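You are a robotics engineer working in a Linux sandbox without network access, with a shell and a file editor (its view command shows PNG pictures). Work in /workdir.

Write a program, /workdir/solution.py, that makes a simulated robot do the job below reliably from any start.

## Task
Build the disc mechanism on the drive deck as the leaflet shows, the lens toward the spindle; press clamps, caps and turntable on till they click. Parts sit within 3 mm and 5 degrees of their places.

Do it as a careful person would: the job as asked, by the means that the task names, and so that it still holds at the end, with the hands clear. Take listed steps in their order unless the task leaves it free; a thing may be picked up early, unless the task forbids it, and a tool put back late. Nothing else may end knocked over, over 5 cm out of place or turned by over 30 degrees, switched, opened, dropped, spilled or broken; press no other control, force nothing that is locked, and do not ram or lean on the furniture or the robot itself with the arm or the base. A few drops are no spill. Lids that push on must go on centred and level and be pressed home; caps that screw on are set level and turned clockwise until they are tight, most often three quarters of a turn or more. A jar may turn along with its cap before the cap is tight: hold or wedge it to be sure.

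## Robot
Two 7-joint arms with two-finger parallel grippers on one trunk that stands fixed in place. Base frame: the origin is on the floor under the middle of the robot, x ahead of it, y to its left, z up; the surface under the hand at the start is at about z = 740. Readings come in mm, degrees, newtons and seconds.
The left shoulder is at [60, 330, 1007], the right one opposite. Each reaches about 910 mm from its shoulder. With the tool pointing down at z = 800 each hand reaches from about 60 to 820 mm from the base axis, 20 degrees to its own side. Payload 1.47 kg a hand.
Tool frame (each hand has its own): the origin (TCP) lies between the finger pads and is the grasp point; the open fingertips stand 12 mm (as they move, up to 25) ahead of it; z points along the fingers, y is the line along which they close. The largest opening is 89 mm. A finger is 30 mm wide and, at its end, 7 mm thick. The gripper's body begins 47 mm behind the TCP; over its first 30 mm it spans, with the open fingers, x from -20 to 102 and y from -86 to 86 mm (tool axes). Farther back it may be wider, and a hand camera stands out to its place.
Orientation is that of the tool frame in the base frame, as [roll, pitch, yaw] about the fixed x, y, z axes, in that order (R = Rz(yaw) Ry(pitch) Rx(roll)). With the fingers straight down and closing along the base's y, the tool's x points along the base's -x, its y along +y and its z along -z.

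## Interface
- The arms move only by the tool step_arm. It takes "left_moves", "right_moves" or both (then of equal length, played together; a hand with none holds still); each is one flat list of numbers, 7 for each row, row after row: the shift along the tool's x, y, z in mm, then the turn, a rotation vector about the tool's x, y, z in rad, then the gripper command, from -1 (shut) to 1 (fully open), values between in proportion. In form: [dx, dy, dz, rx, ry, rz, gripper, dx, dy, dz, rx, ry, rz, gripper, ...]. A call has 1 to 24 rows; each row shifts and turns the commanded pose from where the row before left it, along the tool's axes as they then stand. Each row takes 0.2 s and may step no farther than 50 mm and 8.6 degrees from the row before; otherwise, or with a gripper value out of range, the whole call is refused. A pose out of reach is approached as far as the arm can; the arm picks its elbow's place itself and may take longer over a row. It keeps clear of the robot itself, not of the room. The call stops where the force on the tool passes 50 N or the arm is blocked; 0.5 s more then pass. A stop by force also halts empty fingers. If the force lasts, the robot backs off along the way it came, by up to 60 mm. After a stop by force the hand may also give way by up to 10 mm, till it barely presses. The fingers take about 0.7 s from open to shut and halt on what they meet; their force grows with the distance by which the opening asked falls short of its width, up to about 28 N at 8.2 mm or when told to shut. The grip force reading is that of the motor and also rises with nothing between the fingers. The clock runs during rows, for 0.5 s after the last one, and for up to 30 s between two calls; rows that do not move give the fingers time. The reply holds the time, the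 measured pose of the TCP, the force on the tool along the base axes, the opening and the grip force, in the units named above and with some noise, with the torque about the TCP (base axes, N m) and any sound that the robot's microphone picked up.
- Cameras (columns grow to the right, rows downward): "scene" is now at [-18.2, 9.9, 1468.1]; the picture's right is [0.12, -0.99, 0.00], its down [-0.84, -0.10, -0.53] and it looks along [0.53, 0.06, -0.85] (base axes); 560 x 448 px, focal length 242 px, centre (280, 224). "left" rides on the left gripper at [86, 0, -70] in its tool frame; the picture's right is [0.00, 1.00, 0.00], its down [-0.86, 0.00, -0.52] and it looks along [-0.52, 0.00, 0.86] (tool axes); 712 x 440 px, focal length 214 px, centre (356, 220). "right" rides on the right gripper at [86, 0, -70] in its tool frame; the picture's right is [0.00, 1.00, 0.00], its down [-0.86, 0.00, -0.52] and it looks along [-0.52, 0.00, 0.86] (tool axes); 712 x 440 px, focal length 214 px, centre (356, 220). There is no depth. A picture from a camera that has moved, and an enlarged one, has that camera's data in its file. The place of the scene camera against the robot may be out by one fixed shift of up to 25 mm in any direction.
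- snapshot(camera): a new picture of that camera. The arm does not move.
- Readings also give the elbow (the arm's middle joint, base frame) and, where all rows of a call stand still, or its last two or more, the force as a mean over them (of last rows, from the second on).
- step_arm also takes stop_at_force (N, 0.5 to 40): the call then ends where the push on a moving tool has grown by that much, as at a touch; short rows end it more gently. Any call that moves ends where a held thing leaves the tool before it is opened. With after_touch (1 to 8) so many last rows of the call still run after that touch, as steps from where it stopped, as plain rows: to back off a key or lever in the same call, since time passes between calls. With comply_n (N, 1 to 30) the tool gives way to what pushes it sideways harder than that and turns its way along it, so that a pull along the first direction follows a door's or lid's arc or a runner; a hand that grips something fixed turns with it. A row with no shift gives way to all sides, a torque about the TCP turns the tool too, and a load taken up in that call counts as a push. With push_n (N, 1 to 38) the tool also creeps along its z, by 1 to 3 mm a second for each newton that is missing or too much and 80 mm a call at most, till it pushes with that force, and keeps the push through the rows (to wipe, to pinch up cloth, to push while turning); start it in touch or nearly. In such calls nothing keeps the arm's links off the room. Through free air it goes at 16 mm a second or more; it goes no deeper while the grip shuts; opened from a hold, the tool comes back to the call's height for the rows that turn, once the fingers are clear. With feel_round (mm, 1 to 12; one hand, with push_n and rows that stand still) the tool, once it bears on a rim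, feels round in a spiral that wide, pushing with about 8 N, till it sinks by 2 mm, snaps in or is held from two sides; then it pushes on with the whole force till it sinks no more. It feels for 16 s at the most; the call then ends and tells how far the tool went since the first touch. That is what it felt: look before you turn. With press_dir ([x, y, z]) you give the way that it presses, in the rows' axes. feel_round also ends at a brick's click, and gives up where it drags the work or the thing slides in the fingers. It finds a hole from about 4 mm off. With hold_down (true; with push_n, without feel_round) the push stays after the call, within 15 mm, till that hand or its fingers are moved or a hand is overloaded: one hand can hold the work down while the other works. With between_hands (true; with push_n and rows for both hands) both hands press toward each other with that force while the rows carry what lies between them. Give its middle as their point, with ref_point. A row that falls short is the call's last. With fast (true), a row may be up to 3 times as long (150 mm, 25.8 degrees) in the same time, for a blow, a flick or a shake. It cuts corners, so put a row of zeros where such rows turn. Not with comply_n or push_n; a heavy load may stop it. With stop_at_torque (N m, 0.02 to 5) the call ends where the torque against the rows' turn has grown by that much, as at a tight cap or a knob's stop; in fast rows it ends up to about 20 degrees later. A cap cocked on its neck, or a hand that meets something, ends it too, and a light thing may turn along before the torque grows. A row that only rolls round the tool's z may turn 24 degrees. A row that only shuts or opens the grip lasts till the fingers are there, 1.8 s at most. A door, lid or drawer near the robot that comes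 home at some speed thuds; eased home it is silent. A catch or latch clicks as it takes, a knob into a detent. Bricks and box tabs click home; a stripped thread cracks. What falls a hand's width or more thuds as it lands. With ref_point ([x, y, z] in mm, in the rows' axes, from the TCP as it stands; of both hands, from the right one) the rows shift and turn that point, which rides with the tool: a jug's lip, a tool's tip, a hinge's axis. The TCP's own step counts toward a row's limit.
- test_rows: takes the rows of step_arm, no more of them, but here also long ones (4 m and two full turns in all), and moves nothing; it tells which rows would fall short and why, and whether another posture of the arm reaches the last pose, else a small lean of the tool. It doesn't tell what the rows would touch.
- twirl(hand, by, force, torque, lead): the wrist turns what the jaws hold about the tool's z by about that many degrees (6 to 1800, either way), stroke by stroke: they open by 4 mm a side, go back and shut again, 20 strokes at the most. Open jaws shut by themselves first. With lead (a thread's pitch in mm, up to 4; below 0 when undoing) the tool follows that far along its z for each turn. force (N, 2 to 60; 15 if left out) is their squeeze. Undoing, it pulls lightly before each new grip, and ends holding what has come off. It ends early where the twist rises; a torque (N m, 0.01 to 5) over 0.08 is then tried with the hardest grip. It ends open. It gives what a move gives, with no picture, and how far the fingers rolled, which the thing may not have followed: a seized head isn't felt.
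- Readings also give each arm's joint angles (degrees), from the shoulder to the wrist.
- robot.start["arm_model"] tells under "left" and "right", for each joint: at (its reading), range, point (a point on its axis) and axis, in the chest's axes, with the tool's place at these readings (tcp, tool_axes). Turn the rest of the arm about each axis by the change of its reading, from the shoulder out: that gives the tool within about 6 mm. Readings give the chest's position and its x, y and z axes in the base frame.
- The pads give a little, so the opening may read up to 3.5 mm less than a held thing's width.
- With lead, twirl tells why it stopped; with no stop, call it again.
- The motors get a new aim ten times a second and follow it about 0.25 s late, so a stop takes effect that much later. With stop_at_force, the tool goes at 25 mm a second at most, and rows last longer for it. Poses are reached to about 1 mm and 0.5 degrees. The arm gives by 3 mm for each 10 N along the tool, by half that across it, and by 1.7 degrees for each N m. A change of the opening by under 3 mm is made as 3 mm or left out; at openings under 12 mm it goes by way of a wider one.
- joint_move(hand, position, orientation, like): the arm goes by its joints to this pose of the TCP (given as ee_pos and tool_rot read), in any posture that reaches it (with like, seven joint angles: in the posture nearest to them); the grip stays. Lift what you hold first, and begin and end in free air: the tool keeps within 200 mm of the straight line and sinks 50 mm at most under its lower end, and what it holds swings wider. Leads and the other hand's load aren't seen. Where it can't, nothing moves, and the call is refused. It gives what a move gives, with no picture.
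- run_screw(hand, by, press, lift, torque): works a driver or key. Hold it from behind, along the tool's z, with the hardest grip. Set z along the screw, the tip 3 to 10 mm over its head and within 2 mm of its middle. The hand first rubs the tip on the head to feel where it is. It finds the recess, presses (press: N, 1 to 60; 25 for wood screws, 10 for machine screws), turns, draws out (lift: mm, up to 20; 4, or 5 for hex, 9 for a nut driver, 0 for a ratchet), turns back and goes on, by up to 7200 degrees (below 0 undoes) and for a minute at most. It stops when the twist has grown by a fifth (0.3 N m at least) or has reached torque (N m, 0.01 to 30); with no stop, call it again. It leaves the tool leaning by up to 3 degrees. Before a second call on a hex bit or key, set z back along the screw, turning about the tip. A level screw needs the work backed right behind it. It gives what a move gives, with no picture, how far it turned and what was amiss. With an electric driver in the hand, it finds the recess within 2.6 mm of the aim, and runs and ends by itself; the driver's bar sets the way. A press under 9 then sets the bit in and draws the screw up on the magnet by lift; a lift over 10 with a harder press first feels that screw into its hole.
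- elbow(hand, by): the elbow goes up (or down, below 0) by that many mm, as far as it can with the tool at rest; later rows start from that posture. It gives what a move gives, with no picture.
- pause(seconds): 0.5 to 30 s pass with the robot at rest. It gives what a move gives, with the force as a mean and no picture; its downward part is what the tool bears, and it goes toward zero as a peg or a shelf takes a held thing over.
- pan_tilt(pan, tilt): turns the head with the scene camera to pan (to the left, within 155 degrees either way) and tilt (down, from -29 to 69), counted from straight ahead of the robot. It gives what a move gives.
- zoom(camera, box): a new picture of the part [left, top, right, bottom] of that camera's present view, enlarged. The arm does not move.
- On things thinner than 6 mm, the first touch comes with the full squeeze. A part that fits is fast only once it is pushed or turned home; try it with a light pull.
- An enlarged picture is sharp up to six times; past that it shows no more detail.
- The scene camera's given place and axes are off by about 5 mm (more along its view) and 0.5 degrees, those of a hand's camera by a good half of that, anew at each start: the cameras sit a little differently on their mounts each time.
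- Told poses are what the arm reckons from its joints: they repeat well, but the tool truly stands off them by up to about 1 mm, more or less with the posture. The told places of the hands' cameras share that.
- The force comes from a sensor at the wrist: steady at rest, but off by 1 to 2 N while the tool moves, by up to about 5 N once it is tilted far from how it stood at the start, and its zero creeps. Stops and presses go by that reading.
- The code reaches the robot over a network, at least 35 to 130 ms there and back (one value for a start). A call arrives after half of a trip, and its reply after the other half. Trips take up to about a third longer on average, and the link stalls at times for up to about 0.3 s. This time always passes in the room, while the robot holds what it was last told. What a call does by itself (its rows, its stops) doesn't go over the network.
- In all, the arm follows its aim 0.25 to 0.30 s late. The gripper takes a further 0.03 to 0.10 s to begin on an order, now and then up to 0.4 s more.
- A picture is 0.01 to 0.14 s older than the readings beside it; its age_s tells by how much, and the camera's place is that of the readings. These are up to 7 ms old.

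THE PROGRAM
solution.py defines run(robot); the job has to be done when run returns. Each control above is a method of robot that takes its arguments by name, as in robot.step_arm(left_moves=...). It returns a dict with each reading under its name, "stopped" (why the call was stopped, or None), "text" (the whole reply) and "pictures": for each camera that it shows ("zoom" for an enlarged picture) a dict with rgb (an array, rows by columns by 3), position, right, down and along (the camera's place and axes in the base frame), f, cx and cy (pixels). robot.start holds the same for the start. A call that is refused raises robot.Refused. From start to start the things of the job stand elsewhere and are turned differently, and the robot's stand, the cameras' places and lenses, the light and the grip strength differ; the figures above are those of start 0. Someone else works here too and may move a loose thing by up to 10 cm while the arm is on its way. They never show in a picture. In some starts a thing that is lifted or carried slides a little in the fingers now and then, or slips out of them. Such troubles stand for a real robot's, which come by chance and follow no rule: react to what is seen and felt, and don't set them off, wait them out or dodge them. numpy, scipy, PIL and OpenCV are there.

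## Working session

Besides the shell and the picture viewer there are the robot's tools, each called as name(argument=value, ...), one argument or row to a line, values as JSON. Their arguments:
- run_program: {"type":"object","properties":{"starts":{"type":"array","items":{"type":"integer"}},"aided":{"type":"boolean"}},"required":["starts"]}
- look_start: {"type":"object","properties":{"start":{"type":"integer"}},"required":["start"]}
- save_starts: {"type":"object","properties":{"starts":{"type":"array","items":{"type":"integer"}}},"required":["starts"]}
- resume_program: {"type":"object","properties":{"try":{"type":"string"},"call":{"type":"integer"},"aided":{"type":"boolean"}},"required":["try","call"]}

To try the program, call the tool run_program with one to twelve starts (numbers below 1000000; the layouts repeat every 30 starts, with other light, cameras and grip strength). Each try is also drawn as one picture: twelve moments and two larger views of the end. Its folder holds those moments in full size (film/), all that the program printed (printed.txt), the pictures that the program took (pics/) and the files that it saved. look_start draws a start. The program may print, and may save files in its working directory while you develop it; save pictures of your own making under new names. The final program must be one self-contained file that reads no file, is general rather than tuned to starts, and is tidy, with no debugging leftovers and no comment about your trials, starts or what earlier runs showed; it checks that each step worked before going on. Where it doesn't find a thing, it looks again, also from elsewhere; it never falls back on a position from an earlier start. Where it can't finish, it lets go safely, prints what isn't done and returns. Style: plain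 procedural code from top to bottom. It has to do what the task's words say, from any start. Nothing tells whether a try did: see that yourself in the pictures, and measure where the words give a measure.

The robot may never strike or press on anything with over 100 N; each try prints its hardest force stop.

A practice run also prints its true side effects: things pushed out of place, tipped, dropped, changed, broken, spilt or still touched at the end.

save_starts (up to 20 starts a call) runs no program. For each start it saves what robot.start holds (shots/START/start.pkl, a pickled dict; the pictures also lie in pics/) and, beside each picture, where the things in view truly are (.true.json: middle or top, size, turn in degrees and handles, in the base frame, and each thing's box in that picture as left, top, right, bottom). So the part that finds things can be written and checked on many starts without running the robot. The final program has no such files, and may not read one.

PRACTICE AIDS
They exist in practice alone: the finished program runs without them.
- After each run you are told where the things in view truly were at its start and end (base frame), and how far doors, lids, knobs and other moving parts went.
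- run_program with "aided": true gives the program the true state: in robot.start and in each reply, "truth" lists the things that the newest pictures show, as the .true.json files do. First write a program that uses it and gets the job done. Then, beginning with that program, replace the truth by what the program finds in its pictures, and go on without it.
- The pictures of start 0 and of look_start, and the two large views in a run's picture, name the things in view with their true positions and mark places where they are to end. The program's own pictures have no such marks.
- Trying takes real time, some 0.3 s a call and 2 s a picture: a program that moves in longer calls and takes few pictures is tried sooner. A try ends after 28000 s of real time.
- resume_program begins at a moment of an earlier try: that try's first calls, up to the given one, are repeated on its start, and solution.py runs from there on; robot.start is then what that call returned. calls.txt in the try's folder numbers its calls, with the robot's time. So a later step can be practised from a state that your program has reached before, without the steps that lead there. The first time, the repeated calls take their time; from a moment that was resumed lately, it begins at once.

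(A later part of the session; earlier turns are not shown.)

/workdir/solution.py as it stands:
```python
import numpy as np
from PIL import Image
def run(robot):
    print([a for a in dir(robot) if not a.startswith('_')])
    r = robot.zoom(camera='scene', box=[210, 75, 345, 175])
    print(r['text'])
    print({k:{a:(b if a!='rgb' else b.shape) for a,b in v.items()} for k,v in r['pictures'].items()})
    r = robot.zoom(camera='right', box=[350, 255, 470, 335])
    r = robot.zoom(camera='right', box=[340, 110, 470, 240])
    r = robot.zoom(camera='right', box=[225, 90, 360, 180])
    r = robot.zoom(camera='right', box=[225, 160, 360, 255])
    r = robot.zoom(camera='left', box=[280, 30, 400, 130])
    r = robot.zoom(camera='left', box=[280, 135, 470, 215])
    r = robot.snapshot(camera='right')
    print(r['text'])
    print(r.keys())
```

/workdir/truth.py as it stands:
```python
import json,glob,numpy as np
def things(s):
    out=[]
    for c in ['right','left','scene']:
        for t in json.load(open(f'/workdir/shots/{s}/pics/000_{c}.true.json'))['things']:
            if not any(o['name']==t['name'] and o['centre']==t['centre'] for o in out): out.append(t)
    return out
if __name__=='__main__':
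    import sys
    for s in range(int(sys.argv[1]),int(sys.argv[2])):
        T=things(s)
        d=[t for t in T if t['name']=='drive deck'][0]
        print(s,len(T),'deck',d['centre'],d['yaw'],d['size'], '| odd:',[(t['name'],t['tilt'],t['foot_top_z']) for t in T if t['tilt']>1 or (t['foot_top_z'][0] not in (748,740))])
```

```bash
cd /workdir; mkdir -p v; cat > plotlay.py <<'EOF'
from truth import things
import numpy as np, cv2, pickle
def rect(pic,z,x0,x1,y0,y1,res):
    xs=np.arange(x1,x0,-res); ys=np.arange(y1,y0,-res)
    X,Y=np.meshgrid(xs,ys,indexing='ij')
    P=np.stack([X,Y,np.full_like(X,z)],-1)-pic['position']
    d=P@pic['along']
    u=pic['cx']+pic['f']*(P@pic['right'])/d-.5; v=pic['cy']+pic['f']*(P@pic['down'])/d-.5
    u[d<1]=-10
    return cv2.remap(pic['rgb'],u.astype('f4'),v.astype('f4'),cv2.INTER_LINEAR)
ims=[]
for s in range(20):
    d=pickle.load(open(f'shots/{s}/start.pkl','rb'))
    im=rect(d['pictures']['scene'],748.,150.,950.,-650.,650.,2.6).copy()
    for t in things(s):
        x,y,_=t['centre']; p=(int((650-y)/2.6),int((950-x)/2.6))
        cv2.circle(im,p,2,(255,0,255),-1)
    cv2.putText(im,str(s),(5,20),0,.7,(255,0,0),2)
    ims.append(im)
rows=[np.hstack(ims[i:i+4]) for i in range(0,20,4)]
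cv2.imwrite('v/lay.png',np.vstack(rows)[...,::-1])
import collections
D=collections.defaultdict(list)
for s in range(20):
    for t in things(s): D[t['name']].append(t['centre'])
for k,v in D.items():
    v=np.array(v); print(k,v.min(0),v.max(0), 'maxr',np.hypot(v[:,0]-60,np.abs(v[:,1])-330).max().round())
for s in range(20):
    d=pickle.load(open(f'shots/{s}/start.pkl','rb'))
    print(s,d['left_ee_pos'],d['right_ee_pos'],d['left_joint angles'],d['right_joint angles'],d['pictures']['right']['f'],d['pictures']['left']['f'],d['pictures']['scene']['f'])
EOF
python3 plotlay.py
```

```text
drive deck [403. -86. 777.] [623. 187. 777.] maxr 646.0
silver spindle motor [ 289. -454.  756.] [589.  67. 760.] maxr 533.0
gold gear motor [ 256. -441.  752.] [695.  60. 759.] maxr 635.0
large cream gear [288. -87. 747.] [677. 554. 755.] maxr 651.0
white gear [284.  36. 747.] [675. 447. 755.] maxr 617.0
orange gear [ 257. -147.  747.] [648. 453. 755.] maxr 593.0
small blue gear [311.  87. 747.] [692. 481. 755.] maxr 635.0
steel guide rail [ 312. -471.  742.] [755.   1. 757.] maxr 703.0
laser pickup [ 320. -477.  756.] [636.  41. 757.] maxr 578.0
red gear cap [247. 114. 746.] [787. 493. 754.] maxr 737.0
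green rail clamp [ 262. -422.  744.] [652.   2. 752.] maxr 609.0
black turntable [274. -30. 747.] [673. 444. 755.] maxr 634.0
0 [423.5, 325.0, 1041.2] [379.9, -95.1, 1085.1] [-62.7, -38.0, 47.7, 125.2, 27.3, 83.3, 154.8] [48.2, -16.0, -10.1, 113.7, -2.7, 82.1, -141.1] 213.7 213.7 242.4
1 [401.4, 231.0, 1071.2] [383.1, -81.1, 1057.4] [42.8, -26.0, -20.8, 122.9, -9.1, 81.7, -154.7] [45.2, -14.0, -6.7, 116.6, -1.7, 77.3, -140.9] 213.7 213.7 239.2
2 [427.7, 320.4, 1051.5] [384.9, -72.7, 1094.1] [84.4, -53.1, -53.9, 121.0, -40.4, 95.3, -139.6] [43.3, -12.2, -4.3, 108.9, -0.9, 83.3, -140.7] 213.7 213.7 222.4
3 [431.3, 473.9, 1022.6] [390.8, 32.5, 1052.3] [-77.4, -24.5, 47.6, 123.0, 18.5, 74.8, 142.5] [42.3, 2.1, 5.5, 100.5, -0.4, 77.3, -132.2] 213.7 213.7 210.0
4 [360.6, 289.7, 1086.3] [462.8, -4.4, 1025.4] [34.2, -36.3, -18.3, 127.6, -10.8, 87.4, -160.3] [27.3, 7.9, 12.6, 98.0, -1.8, 74.3, -139.8] 213.7 213.7 285.5
5 [377.7, 103.9, 1080.7] [483.6, -319.3, 1007.2] [50.4, -17.8, -12.5, 115.9, -3.8, 81.4, -140.9] [85.9, -38.2, -67.2, 118.9, -35.4, 80.3, -149.2] 213.7 213.7 279.4
6 [478.7, 264.9, 1018.2] [448.4, -115.9, 1001.3] [-83.8, 42.2, 113.4, 116.9, -38.3, 84.4, -139.2] [32.9, -6.2, -3.9, 118.0, -0.5, 68.1, -150.7] 213.7 213.7 248.8
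7 [389.9, 248.9, 1048.3] [380.9, -90.2, 1079.2] [46.7, -30.8, -25.6, 129.0, -13.0, 79.6, -153.3] [47.4, -15.4, -9.1, 114.3, -2.4, 80.9, -141.0] 213.7 213.7 251.2
8 [442.4, 399.3, 1098.3] [390.0, -31.8, 1095.4] [-67.9, -26.4, 44.4, 112.1, 18.2, 87.6, 152.6] [37.6, -6.4, 4.2, 102.9, 0.4, 83.4, -138.4] 213.7 213.7 230.4
9 [411.9, 212.3, 1058.5] [451.7, -97.9, 1039.8] [91.7, -42.6, -51.7, 120.6, -32.1, 89.1, -130.7] [26.6, -4.8, 3.8, 110.3, 0.3, 74.4, -149.8] 213.7 213.7 271.0
10 [399.4, 233.6, 1096.6] [453.0, -92.6, 1000.7] [41.9, -25.9, -19.8, 118.8, -8.5, 85.8, -155.4] [26.3, -3.2, 4.7, 114.9, 0.3, 68.3, -149.2] 213.7 213.7 213.0
11 [438.5, 148.0, 999.7] [439.4, -145.1, 1046.9] [47.8, -11.3, -20.5, 122.8, -4.3, 67.8, -150.7] [64.7, -13.8, -34.6, 115.6, -8.0, 76.0, -147.1] 213.7 213.7 273.2
12 [424.6, 294.2, 1004.2] [458.7, -60.0, 1012.6] [-50.6, -32.9, 46.2, 130.8, 24.0, 74.8, 163.9] [28.6, 0.8, 5.5, 108.5, -0.1, 70.7, -145.9] 213.7 213.7 237.5
13 [438.3, 149.2, 1067.6] [361.8, -150.8, 1095.8] [49.2, -12.6, -21.0, 112.8, -4.6, 79.0, -150.4] [61.2, -27.1, -23.0, 119.2, -10.3, 86.0, -138.7] 213.7 213.7 217.8
14 [390.2, 248.6, 1094.3] [367.9, -134.9, 1084.4] [31.4, -27.4, -13.1, 121.3, -6.1, 85.6, -159.8] [58.5, -23.9, -20.6, 119.3, -8.2, 83.3, -139.5] 213.7 213.7 250.0
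15 [378.1, 267.3, 1080.4] [436.5, -153.6, 1003.5] [67.3, -42.0, -37.6, 124.8, -24.1, 90.6, -142.9] [66.6, -14.9, -37.7, 123.0, -9.7, 69.1, -146.7] 213.7 213.7 241.9
16 [461.8, 268.4, 1015.6] [380.3, -94.9, 1069.5] [72.6, -25.8, -54.2, 122.3, -21.5, 74.6, -152.8] [48.3, -16.2, -10.3, 116.5, -2.9, 79.4, -141.0] 213.7 213.7 223.0
17 [426.4, 179.4, 1054.1] [436.8, -152.7, 1015.5] [73.0, -23.0, -42.0, 118.8, -15.4, 79.1, -143.7] [66.4, -15.0, -37.2, 121.2, -9.5, 71.1, -146.7] 213.7 213.7 281.3
18 [437.7, 150.7, 1036.2] [509.9, -231.8, 1000.1] [49.0, -12.7, -21.3, 118.0, -4.8, 73.9, -150.4] [102.3, -25.5, -78.4, 113.4, -26.2, 73.9, -147.0] 213.7 213.7 237.5
19 [352.0, 173.2, 1097.9] [537.0, -260.3, 1001.7] [65.7, -32.6, -26.6, 121.4, -13.9, 88.3, -136.6] [110.3, -38.5, -82.2, 107.3, -38.6, 81.3, -142.8] 213.7 213.7 236.8
```

View /workdir/v/lay.png

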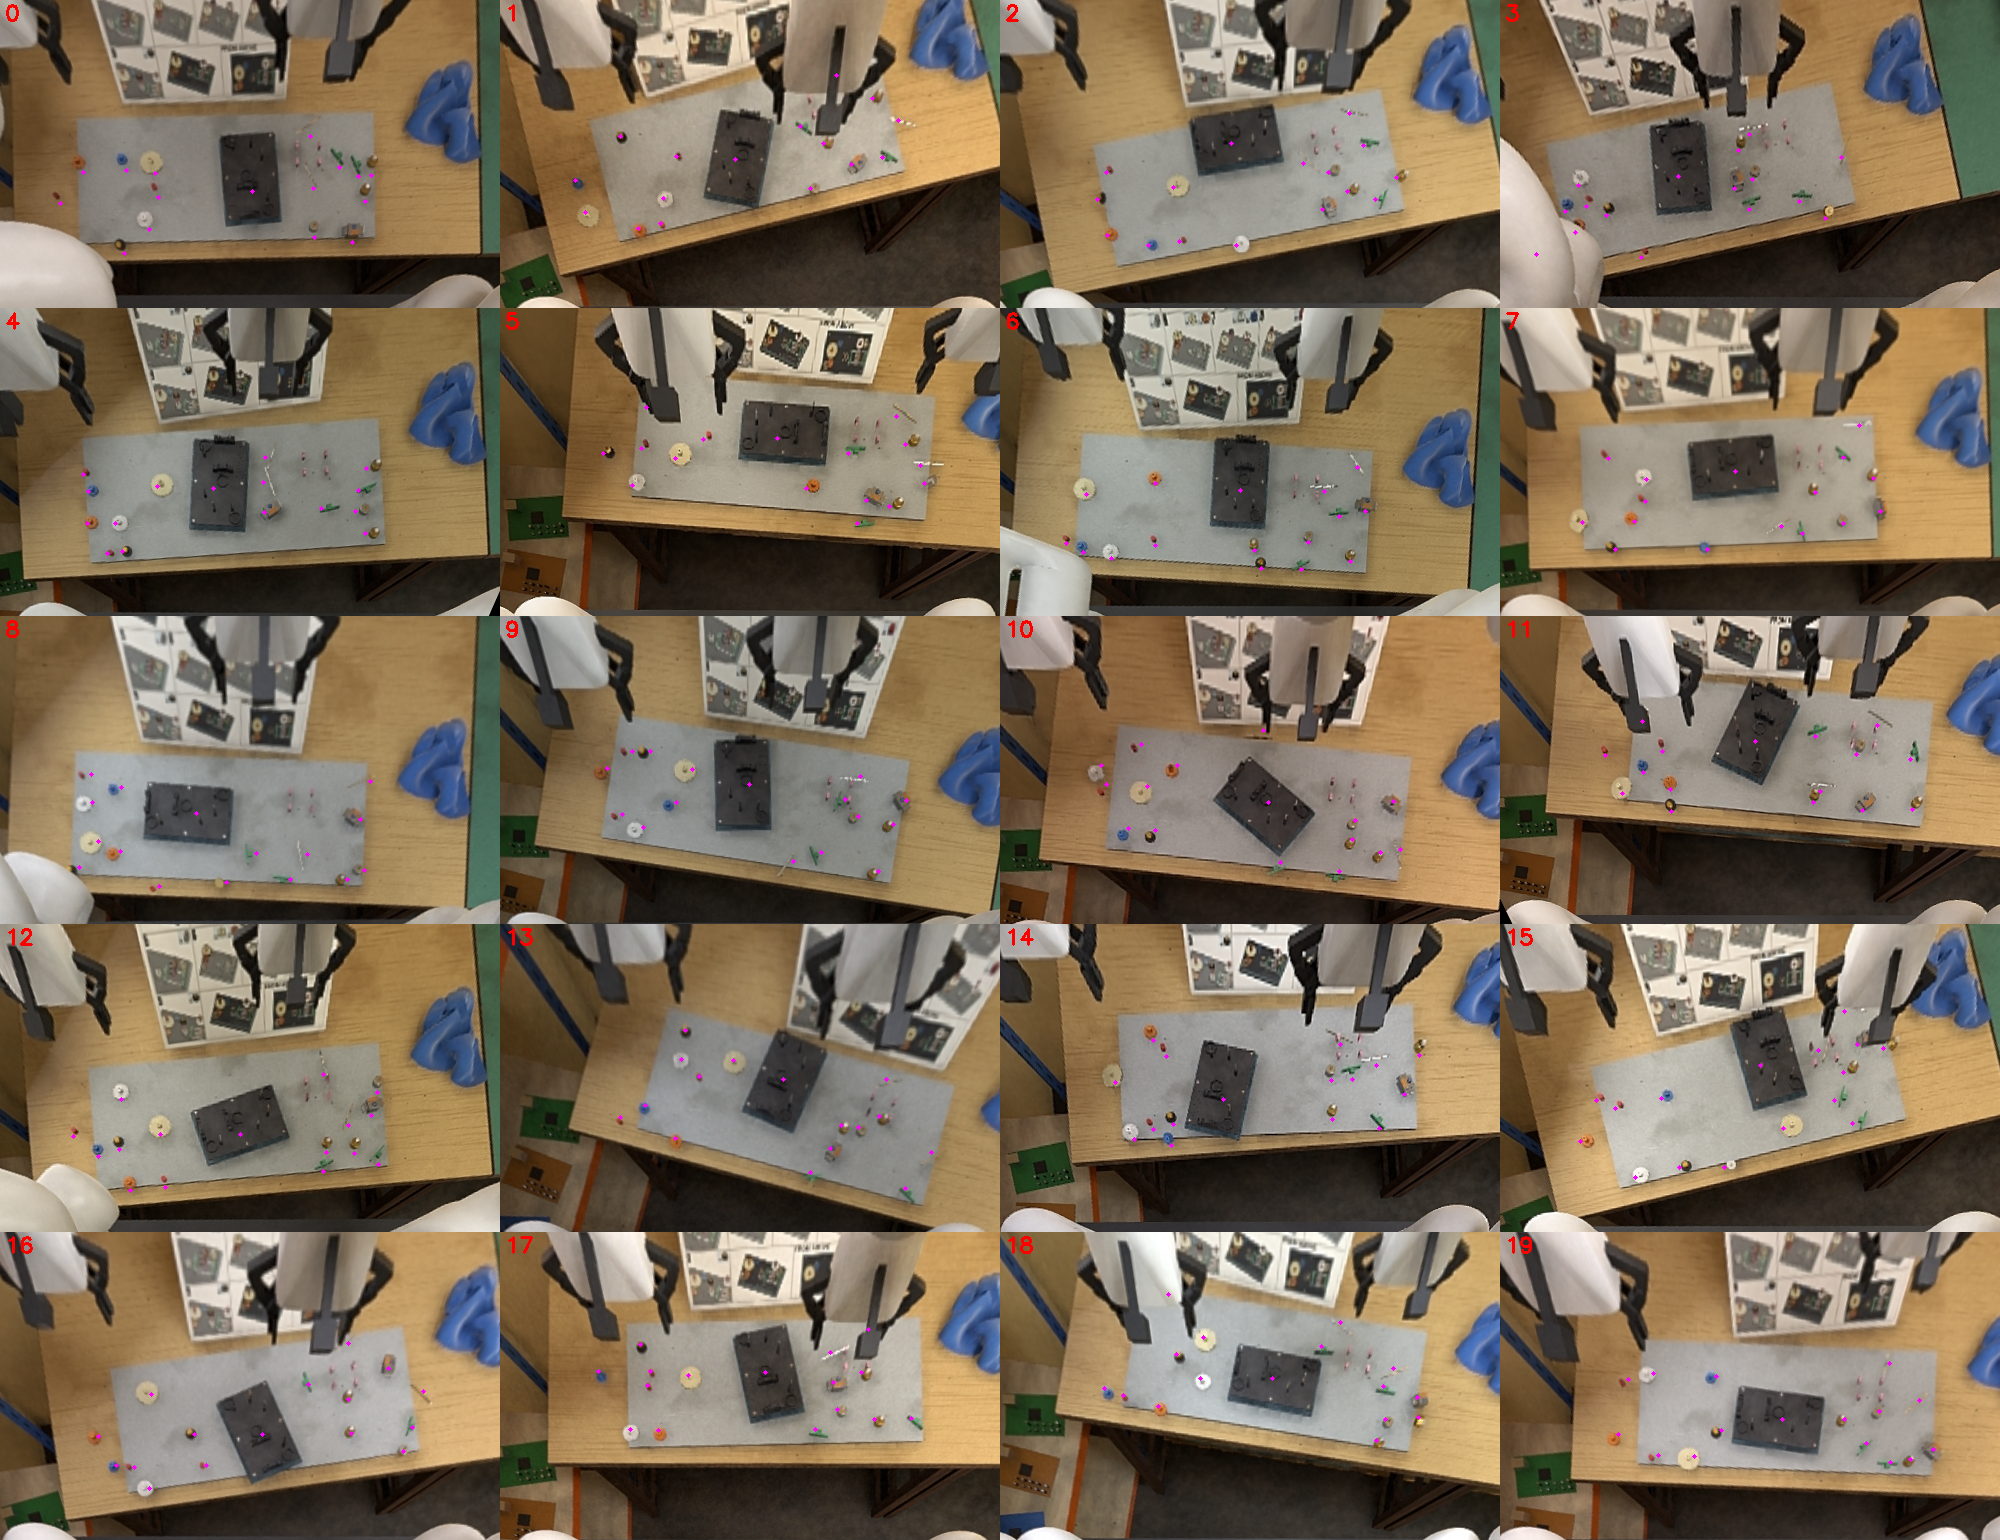

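```bash
cd /workdir; mkdir -p src; cat > src/explib.py <<'EOF'
import numpy as np, time, pickle, os, sys
from scipy.spatial.transform import Rotation as Rot
S={}
def rpy2R(a): return Rot.from_euler('xyz',a,degrees=True).as_matrix()
def R2rpy(R): return Rot.from_matrix(R).as_euler('xyz',degrees=True)
def Rz(d): return Rot.from_euler('z',d,degrees=True).as_matrix()
def Ry(d): return Rot.from_euler('y',d,degrees=True).as_matrix()
def Rx(d): return Rot.from_euler('x',d,degrees=True).as_matrix()
DOWN=np.diag([-1.,1,-1])
def init(robot):
    S['robot']=robot; S['r']=robot.start; S['g']={'left':1.,'right':1.}
def pose(h): return np.array(S['r'][h+'_ee_pos']), rpy2R(S['r'][h+'_tool_rot'])
def rows_to(p0,R0,p,R,g,step=45.,ang=8.):
    rv=Rot.from_matrix(R0.T@R).as_rotvec()
    n=max(1,int(np.ceil(max(np.linalg.norm(p-p0)/step,np.degrees(np.linalg.norm(rv))/ang))))
    rows=[]
    for i in range(n):
        Ri=R0@Rot.from_rotvec(rv*i/n).as_matrix()
        rows.append(list(Ri.T@(p-p0)/n)+list(rv/n)+[g])
    return rows
def send(h,rows,**kw):
    for i in range(0,len(rows),24):
        t=time.time()
        r=S['robot'].step_arm(**{h+'_moves':[float(x) for row in rows[i:i+24] for x in row]},**kw)
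        S['r']=r; S['dt']=time.time()-t
        if r['stopped']: break
    return r
def move(h,p,R,g=None,step=45.,**kw):
    if g is not None: S['g'][h]=g
    p0,R0=pose(h); p=np.array(p,float)
    r=send(h,rows_to(p0,R0,p,R,S['g'][h],step),**kw)
    p1,R1=pose(h)
    print(h,'to',p.round(1),'err',(p1-p).round(1),np.degrees(Rot.from_matrix(R1@R.T).as_rotvec()).round(1),'F',r[h+'_force'],'gap',r[h+'_finger_gap'],'stop',r['stopped'],'t',r['clock'],'real %.1f'%S['dt'],r[h+'_joint angles'])
    return r
def proj(pic,P):
    d=np.asarray(P,float)-pic['position']
    z=d@pic['along']
    return np.stack([pic['cx']+pic['f']*(d@pic['right'])/z,pic['cy']+pic['f']*(d@pic['down'])/z],-1)
CAMP=np.array([86.,0,-70]); CAMR=np.array([[0,1,0],[-.857,0,-.516],[-.516,0,.857]])
def cam(h):
    p,R=pose(h)
    return dict(position=p+R@CAMP,right=R@CAMR[0],down=R@CAMR[1],along=R@CAMR[2],f=213.7,cx=356.,cy=220.)
def zoom_at(h,P,half):
    c=cam(h); u,v=proj(c,P); d=(np.asarray(P)-c['position'])@c['along']
    hv=max(half*c['f']/d,440/12); hu=hv*712/440
    u=np.clip(u,hu,712-hu); v=np.clip(v,hv,440-hv)
    t=time.time()
    r=S['robot'].zoom(camera=h,box=[int(u-hu),int(v-hv),int(u+hu),int(v+hv)])
    print('zoom real %.1f'%(time.time()-t))
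    return r['pictures']['zoom']
EOF
cat src/explib.py > solution.py; cat >> solution.py <<'EOF'
def run(robot):
    init(robot)
    print(os.getcwd(), os.listdir('.'), os.path.exists('/workdir/src'), os.cpu_count())
    import cv2, scipy; print(cv2.__version__, scipy.__version__, np.__version__)
    r=move('right',[480,80,1010],Ry(-20)@DOWN)
    print(r['text']); print(r.keys(), list(r['pictures'].keys()))
    r=robot.snapshot(camera='right')
    for box in ([230,60,370,150],[340,60,480,150],[230,140,370,230],[340,140,480,230],[250,220,370,300],[340,220,460,300]):
        robot.zoom(camera='right',box=box)
    move('right',[480,-7,900],DOWN)
    robot.snapshot(camera='right')
    for P in ([380,-10,780],[450,-7,780],[520,0,780]):
        zoom_at('right',P,45)
    move('right',[480,-7,900],Rz(90)@DOWN)
    robot.snapshot(camera='right')
    for P in ([380,-10,780],[450,-7,780],[520,0,780]):
        zoom_at('right',P,45)
EOF
```

```text
(no output)
```

run_program(
  starts=[0],
  aided=true,
)

```text
start 0: the program ran to its end; ended at 8 s after 18 calls; force stops 0; side effects: none; picture: runs/004_start0/film.png
truly, at the start (base frame, mm): drive deck middle [452.0, -7.0, 777.0], turned -176.0 degrees; silver spindle motor middle [332.0, -168.0, 760.0], turned 139.0 degrees; gold gear motor middle [425.0, -299.0, 759.0], turned -1.0 degrees; gold gear motor middle [495.0, -317.0, 759.0], turned -176.0 degrees; large cream gear middle [499.0, 245.0, 755.0], turned -89.0 degrees; white gear middle [354.0, 262.0, 755.0], turned -66.0 degrees; orange gear middle [502.0, 432.0, 755.0], turned 30.0 degrees; small blue gear middle [508.0, 321.0, 755.0], turned -22.0 degrees; steel guide rail middle [461.0, -164.0, 750.0], turned 29.0 degrees; steel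 guide rail middle [595.0, -158.0, 750.0], turned -55.0 degrees; laser pickup middle [320.0, -266.0, 757.0], turned -180.0 degrees; red gear cap middle [420.0, 493.0, 746.0], turned 26.0 degrees; red gear cap middle [436.0, 237.0, 754.0], turned 11.0 degrees; green rail clamp middle [514.0, -233.0, 752.0], turned 129.0 degrees; green rail clamp middle [491.0, -281.0, 752.0], turned 117.0 degrees; black turntable middle [290.0, 327.0, 752.0], turned 64.0 degrees
truly, at the end (base frame, mm): drive deck middle [452.0, -7.0, 777.0], turned -176.0 degrees; silver spindle motor middle [332.0, -168.0, 760.0], turned 139.0 degrees; gold gear motor middle [425.0, -299.0, 759.0], turned -1.0 degrees; gold gear motor middle [495.0, -317.0, 759.0], turned -176.0 degrees; large cream gear middle [499.0, 245.0, 755.0], turned -89.0 degrees; white gear middle [354.0, 262.0, 755.0], turned -66.0 degrees; orange gear middle [502.0, 432.0, 755.0], turned 30.0 degrees; small blue gear middle [508.0, 321.0, 755.0], turned -22.0 degrees; steel guide rail middle [461.0, -164.0, 750.0], turned 29.0 degrees; steel guide rail middle [595.0, -158.0, 750.0], turned -55.0 degrees; laser pickup middle [320.0, -266.0, 757.0], turned -180.0 degrees; red gear cap middle [420.0, 493.0, 746.0], turned 26.0 degrees; red gear cap middle [436.0, 237.0, 754.0], turned 11.0 degrees; green rail clamp middle [514.0, -233.0, 752.0], turned 129.0 degrees; green rail clamp middle [491.0, -281.0, 752.0], turned 117.0 degrees; black turntable middle [290.0, 327.0, 752.0], turned 64.0 degrees
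/workdir/runs/004_start0 ['.link', 'solution.py', 'printed.txt', 'pics'] True 2
4.12.0 1.16.1 2.3.5
right to [ 480.   80. 1010.] err [-0.2  0.6 -0.2] [ 0.1  0.1 -0.3] F [0.1, 0.2, 0.1] gap 88.8 stop None t 1.7 real 0.8 [51.9, 11.5, -2.8, 100.4, -17.4, 56.0, -122.3]
clock: 1.7
left_ee_pos: [423.6, 325.3, 1041.1]
left_tool_rot: [180.0, 0.0, 180.0]
left_force: [0.4, 0.3, -0.1]
left_moment: [-0.04, 0.05, 0.0]
left_finger_gap: 88.8
left_finger_force: 0.1
left_joint angles: [-62.7, -38.0, 47.8, 125.2, 27.3, 83.3, 154.8]
left_elbow: [24.9, 177.0, 1260.0]
right_ee_pos: [479.8, 80.6, 1009.8]
right_tool_rot: [179.9, 19.9, 179.7]
right_force: [0.1, 0.2, 0.1]
right_moment: [-0.01, 0.01, 0.01]
right_finger_gap: 88.8
right_finger_force: 0.2
right_joint angles: [51.9, 11.5, -2.8, 100.4, -17.4, 56.0, -122.3]
right_elbow: [129.9, -245.0, 1283.8]
right joints allow a turn about the tool's z of: [300.0, -50.0]
chest position: [0.1, -0.1, 1007.0]
chest axes: [[1.0, 0.0001, -0.0001], [-0.0001, 1.0, -0.0001], [0.0001, 0.0001, 1.0]]
head pan, tilt: [6.7, 57.8]
dict_keys(['stopped', 'text', 'clock', 'left_ee_pos', 'left_tool_rot', 'left_force', 'left_moment', 'left_finger_gap', 'left_finger_force', 'left_joint angles', 'left_elbow', 'right_ee_pos', 'right_tool_rot', 'right_force', 'right_moment', 'right_finger_gap', 'right_finger_force', 'right_joint angles', 'right_elbow', "right joints allow a turn about the tool's z of", 'chest position', 'chest axes', 'head pan, tilt', 'truth', 'pictures']) []
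right to [480.  -7. 900.] err [ 0.6 -0.8  0.3] [ 0.2 -0.2  0.2] F [-0.2, -0.5, 0.1] gap 88.8 stop None t 3.9 real 0.8 [40.1, 15.0, -2.9, 109.4, 1.0, 55.3, -143.5]
zoom real 0.3
zoom real 0.3
zoom real 0.3
right to [480.  -7. 900.] err [-0.4  0.1  0.1] [ -0.3  -0.2 -12.6] F [0.0, 0.0, 0.2] gap 88.8 stop None t 8.0 real 1.8 [-22.1, 86.4, 107.6, 102.6, -82.5, 106.6, -175.3]
zoom real 0.3
zoom real 0.3
zoom real 0.3
```

```bash
cd /workdir; ls runs/004_start0/pics | grep png | tr '\n' ' '; cat > mont.py <<'EOF'
import sys,cv2,numpy as np,glob
# usage: mont.py out cols scale [r] files...
out,cols,sc=sys.argv[1],int(sys.argv[2]),float(sys.argv[3]); fs=sys.argv[4:]
rot=False
if fs[0]=='r': rot=True; fs=fs[1:]
ims=[]
for f in fs:
    im=cv2.imread(f)
    if rot: im=im[::-1,::-1].copy()
    im=cv2.resize(im,None,fx=sc,fy=sc,interpolation=cv2.INTER_AREA if sc<1 else cv2.INTER_CUBIC)
    cv2.putText(im,f.split('/')[-1][:-4],(4,14),0,.45,(0,0,255),1)
    ims.append(im)
H=max(i.shape[0] for i in ims); W=max(i.shape[1] for i in ims)
ims=[np.pad(i,((0,H-i.shape[0]),(0,W-i.shape[1]),(0,0))) for i in ims]
while len(ims)%cols: ims.append(np.zeros_like(ims[0]))
cv2.imwrite(out,np.vstack([np.hstack(ims[i:i+cols]) for i in range(0,len(ims),cols)]))
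EOF
python3 mont.py v/a.png 2 1 r runs/004_start0/pics/00{2,3,4,5,6,7}*.png; python3 mont.py v/b.png 2 1 runs/004_start0/pics/0{08,09,10,11,12,13,14,15}*.png
```

```text
000_left.png 000_right.png 000_scene.png 002_right.png 003_zoom.png 004_zoom.png 005_zoom.png 006_zoom.png 007_zoom.png 008_zoom.png 010_right.png 011_zoom.png 012_zoom.png 013_zoom.png 016_right.png 017_zoom.png 018_zoom.png 019_zoom.png [ WARN:0@0.014] global loadsave.cpp:275 findDecoder imread_('runs/004_start0/pics/009*.png'): can't open/read file: check file path/integrity
Traceback (most recent call last):
  File "/workdir/mont.py", line 10, in <module>
    im=cv2.resize(im,None,fx=sc,fy=sc,interpolation=cv2.INTER_AREA if sc<1 else cv2.INTER_CUBIC)
cv2.error: OpenCV(4.12.0) /io/opencv/modules/imgproc/src/resize.cpp:4208: error: (-215:Assertion failed) !ssize.empty() in function 'resize'
```

```bash
cd /workdir; python3 mont.py v/b.png 2 1 runs/004_start0/pics/0{10,11,12,13,16,17,18,19}*.png
```

```text
(no output)
```

View /workdir/v/a.png

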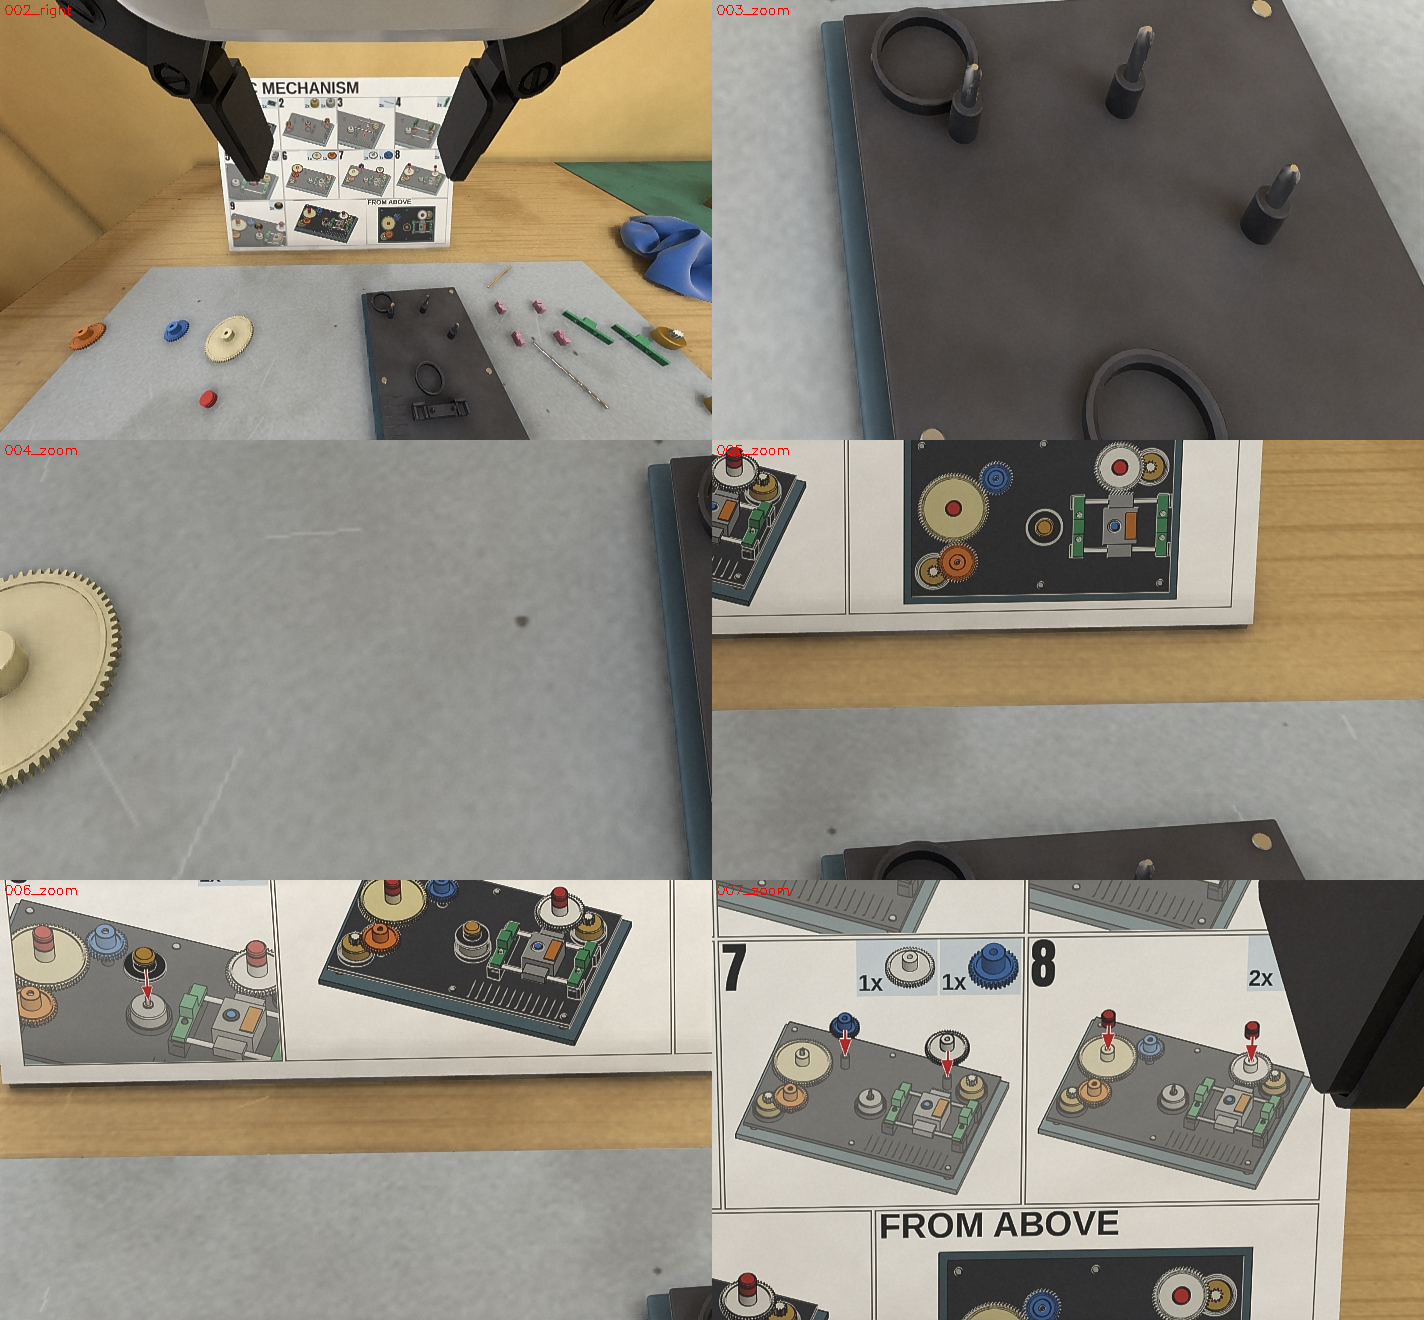

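View /workdir/v/b.png

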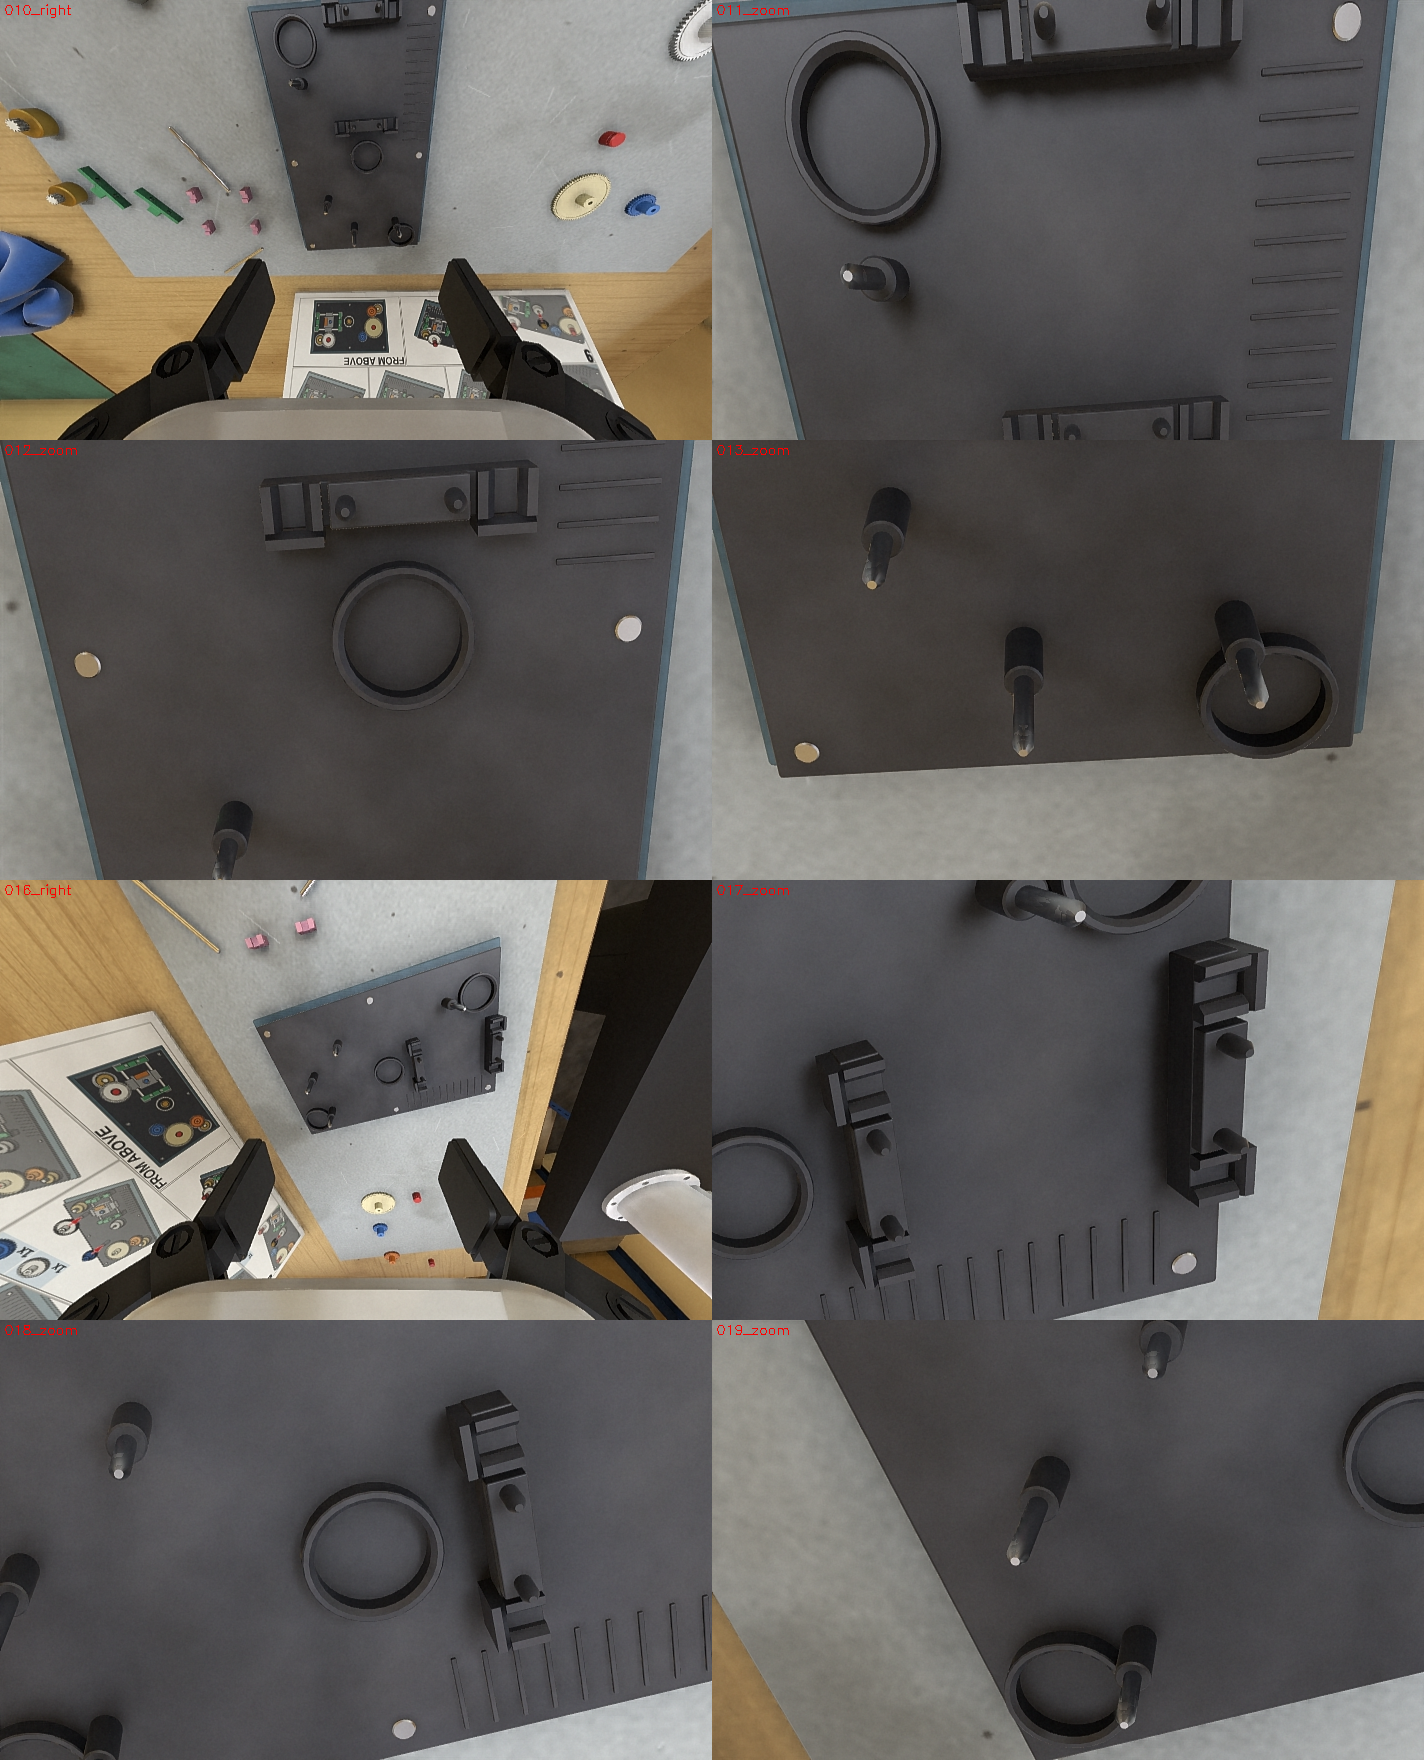

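```bash
cd /workdir; cat src/explib.py > solution.py; cat >> solution.py <<'EOF'
def run(robot):
    init(robot)
    r=move('right',[520,80,1040],Ry(-25)@DOWN)
    robot.snapshot(camera='right')
    for box in ([235,215,365,295],[345,215,475,295],[235,285,365,365],[345,285,475,365]):
        robot.zoom(camera='right',box=box)
    T=robot.start['truth']
    print(len(T), T[0])
    for h,P in (('right',[332,-168,760]),('right',[320,-266,757]),('right',[425,-299,759]),('right',[514,-233,752]),('right',[461,-164,750]),
              ('left',[290,327,752]),('left',[354,262,755]),('left',[436,237,754]),('left',[508,321,755]),('left',[502,432,755]),('left',[499,245,755])):
        P=np.array(P,float)
        move(h,P+[0,0,60],DOWN)
        zoom_at(h,P,22 if P[2]!=750 and P[0]!=499 else 36)
        move(h,P+[86,0,60],DOWN)
        zoom_at(h,P,22 if P[2]!=750 and P[0]!=499 else 36)
EOF
```

```text
(no output)
```

run_program(
  starts=[0],
  aided=true,
)

```text
start 0: the program ran to its end; ended at 38 s after 50 calls; force stops 0; side effects: none; picture: runs/005_start0/film.png
truly, at the start (base frame, mm): drive deck middle [452.0, -7.0, 777.0], turned -176.0 degrees; silver spindle motor middle [332.0, -168.0, 760.0], turned 139.0 degrees; gold gear motor middle [425.0, -299.0, 759.0], turned -1.0 degrees; gold gear motor middle [495.0, -317.0, 759.0], turned -176.0 degrees; large cream gear middle [499.0, 245.0, 755.0], turned -89.0 degrees; white gear middle [354.0, 262.0, 755.0], turned -66.0 degrees; orange gear middle [502.0, 432.0, 755.0], turned 30.0 degrees; small blue gear middle [508.0, 321.0, 755.0], turned -22.0 degrees; steel guide rail middle [461.0, -164.0, 750.0], turned 29.0 degrees; steel guide rail middle [595.0, -158.0, 750.0],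 turned -55.0 degrees; laser pickup middle [320.0, -266.0, 757.0], turned -180.0 degrees; red gear cap middle [420.0, 493.0, 746.0], turned 26.0 degrees; red gear cap middle [436.0, 237.0, 754.0], turned 11.0 degrees; green rail clamp middle [514.0, -233.0, 752.0], turned 129.0 degrees; green rail clamp middle [491.0, -281.0, 752.0], turned 117.0 degrees; black turntable middle [290.0, 327.0, 752.0], turned 64.0 degrees
truly, at the end (base frame, mm): drive deck middle [452.0, -7.0, 777.0], turned -176.0 degrees; silver spindle motor middle [332.0, -168.0, 760.0], turned 139.0 degrees; gold gear motor middle [425.0, -299.0, 759.0], turned -1.0 degrees; gold gear motor middle [495.0, -317.0, 759.0], turned -176.0 degrees; large cream gear middle [499.0, 245.0, 755.0], turned -89.0 degrees; white gear middle [354.0, 262.0, 755.0], turned -66.0 degrees; orange gear middle [502.0, 432.0, 755.0], turned 30.0 degrees; small blue gear middle [508.0, 321.0, 755.0], turned -22.0 degrees; steel guide rail middle [461.0, -164.0, 750.0], turned 29.0 degrees; steel guide rail middle [595.0, -158.0, 750.0], turned -55.0 degrees; laser pickup middle [320.0, -266.0, 757.0], turned -180.0 degrees; red gear cap middle [420.0, 493.0, 746.0], turned 26.0 degrees; red gear cap middle [436.0, 237.0, 754.0], turned 11.0 degrees; green rail clamp middle [514.0, -233.0, 752.0], turned 129.0 degrees; green rail clamp middle [491.0, -281.0, 752.0], turned 117.0 degrees; black turntable middle [290.0, 327.0, 752.0], turned 64.0 degrees
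 [ 461. -164.  810.] err [ 0.2  1.4 -0.4] [ 0. -0. -0.] F [0.2, -0.1, -0.1] gap 88.8 stop None t 20.1 real 1.0 [10.9, 8.7, 11.7, 135.7, -2.9, 35.8, -155.2]
zoom real 0.4
right to [ 547. -164.  810.] err [ 0.3 -0.2  0.4] [ 0.   0.1 -0. ] F [-0.5, -0.2, -0.2] gap 88.8 stop None t 21.4 real 0.6 [9.2, 21.2, 10.0, 117.5, -5.4, 41.8, -157.4]
zoom real 0.4
left to [290. 327. 812.] err [-0.2  0.7  0.2] [ 0.  -0.  -0.1] F [0.0, -0.3, 0.0] gap 88.8 stop None t 24.0 real 1.3 [-32.0, -41.0, 43.2, 173.4, 38.5, 46.0, 154.3]
zoom real 0.5
left to [376. 327. 812.] err [ 1.2 -0.9  0.3] [-0.1  0.2  0. ] F [0.3, 0.1, 0.1] gap 88.8 stop None t 25.1 real 0.5 [-49.3, -18.9, 54.0, 158.0, 26.3, 36.5, 161.4]
zoom real 0.4
left to [354. 262. 815.] err [-0.9  0.5 -0.5] [ 0.2 -0.  -0. ] F [0.3, 0.1, 0.2] gap 88.8 stop None t 26.4 real 0.6 [-38.2, -26.0, 56.9, 160.4, 34.6, 39.9, 167.9]
zoom real 0.4
left to [440. 262. 815.] err [ 0.3 -0.6  0.6] [-0.1  0.1  0. ] F [0.3, -0.1, -0.2] gap 88.8 stop None t 27.6 real 0.5 [-79.6, -16.3, 91.4, 144.3, 27.0, 38.5, 170.1]
zoom real 0.4
left to [436. 237. 814.] err [-0.7  1.   0.3] [ 0.  -0.2  0.1] F [0.1, 0.1, 0.0] gap 88.8 stop None t 28.5 real 0.5 [-76.4, -20.2, 92.0, 144.0, 32.6, 39.7, 169.8]
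zoom real 0.4
left to [522. 237. 814.] err [ 0.7 -0.5 -1. ] [-0.1  0.1  0. ] F [0.2, 0.3, 0.1] gap 88.8 stop None t 29.7 real 0.5 [-104.7, -33.7, 112.9, 124.7, 42.4, 49.5, 161.5]
zoom real 0.4
left to [508. 321. 815.] err [-0.7  0.6  1. ] [-0.2 -0.2 -0. ] F [0.0, 0.1, -0.2] gap 88.8 stop None t 30.8 real 0.5 [-109.0, -29.7, 108.4, 130.4, 40.5, 46.8, 151.9]
zoom real 0.4
left to [594. 321. 815.] err [ 0.2 -0.8 -1. ] [ 0.4 -0.  -0. ] F [0.4, -0.1, -0.1] gap 88.8 stop None t 32.1 real 0.6 [-126.6, -41.5, 120.1, 109.9, 43.7, 55.3, 152.5]
zoom real 0.4
left to [502. 432. 815.] err [-0.4  0.3  0.5] [-0.1 -0.2 -0. ] F [-0.1, 0.3, 0.2] gap 88.8 stop None t 33.7 real 0.8 [-124.7, -30.3, 109.8, 129.2, 40.6, 47.3, 137.8]
zoom real 0.4
left to [588. 432. 815.] err [ 0.2  0.4 -0.5] [ 0.   0.4 -0.1] F [-0.1, 0.1, -0.1] gap 88.8 stop None t 35.0 real 0.6 [-139.7, -42.0, 120.6, 108.5, 43.6, 56.3, 140.6]
zoom real 0.5
left to [499. 245. 815.] err [-0.5 -0.2 -0.4] [ 0.1 -0.1  0.3] F [0.2, 0.0, -0.2] gap 88.8 stop None t 36.7 real 0.8 [-99.1, -29.8, 108.7, 130.6, 40.2, 46.6, 162.4]
zoom real 0.4
left to [585. 245. 815.] err [ 1.1 -0.4  0.1] [-0.   0.1  0.1] F [-0.3, 0.2, 0.1] gap 88.8 stop None t 38.0 real 0.6 [-118.7, -40.9, 120.3, 110.1, 43.4, 55.3, 160.8]
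zoom real 0.5
```

```bash
cd /workdir; F=(runs/005_start0/pics/*zoom.png); python3 mont.py v/a.png 2 1 r ${F[@]:0:4}; cat > crop.py <<'EOF'
import sys,cv2,numpy as np
# centre squares
out,cols,sc=sys.argv[1],int(sys.argv[2]),float(sys.argv[3]); ims=[]
for f in sys.argv[4:]:
    im=cv2.imread(f)[:,136:576].copy()
    im=cv2.resize(im,None,fx=sc,fy=sc,interpolation=cv2.INTER_AREA)
    cv2.putText(im,f.split('/')[-1][:-4],(4,14),0,.45,(0,0,255),1); ims.append(im)
while len(ims)%cols: ims.append(np.zeros_like(ims[0]))
cv2.imwrite(out,np.vstack([np.hstack(ims[i:i+cols]) for i in range(0,len(ims),cols)]))
EOF
python3 crop.py v/b.png 4 0.85 ${F[@]:4:10} ${F[@]:14:10}
```

```text
(no output)
```

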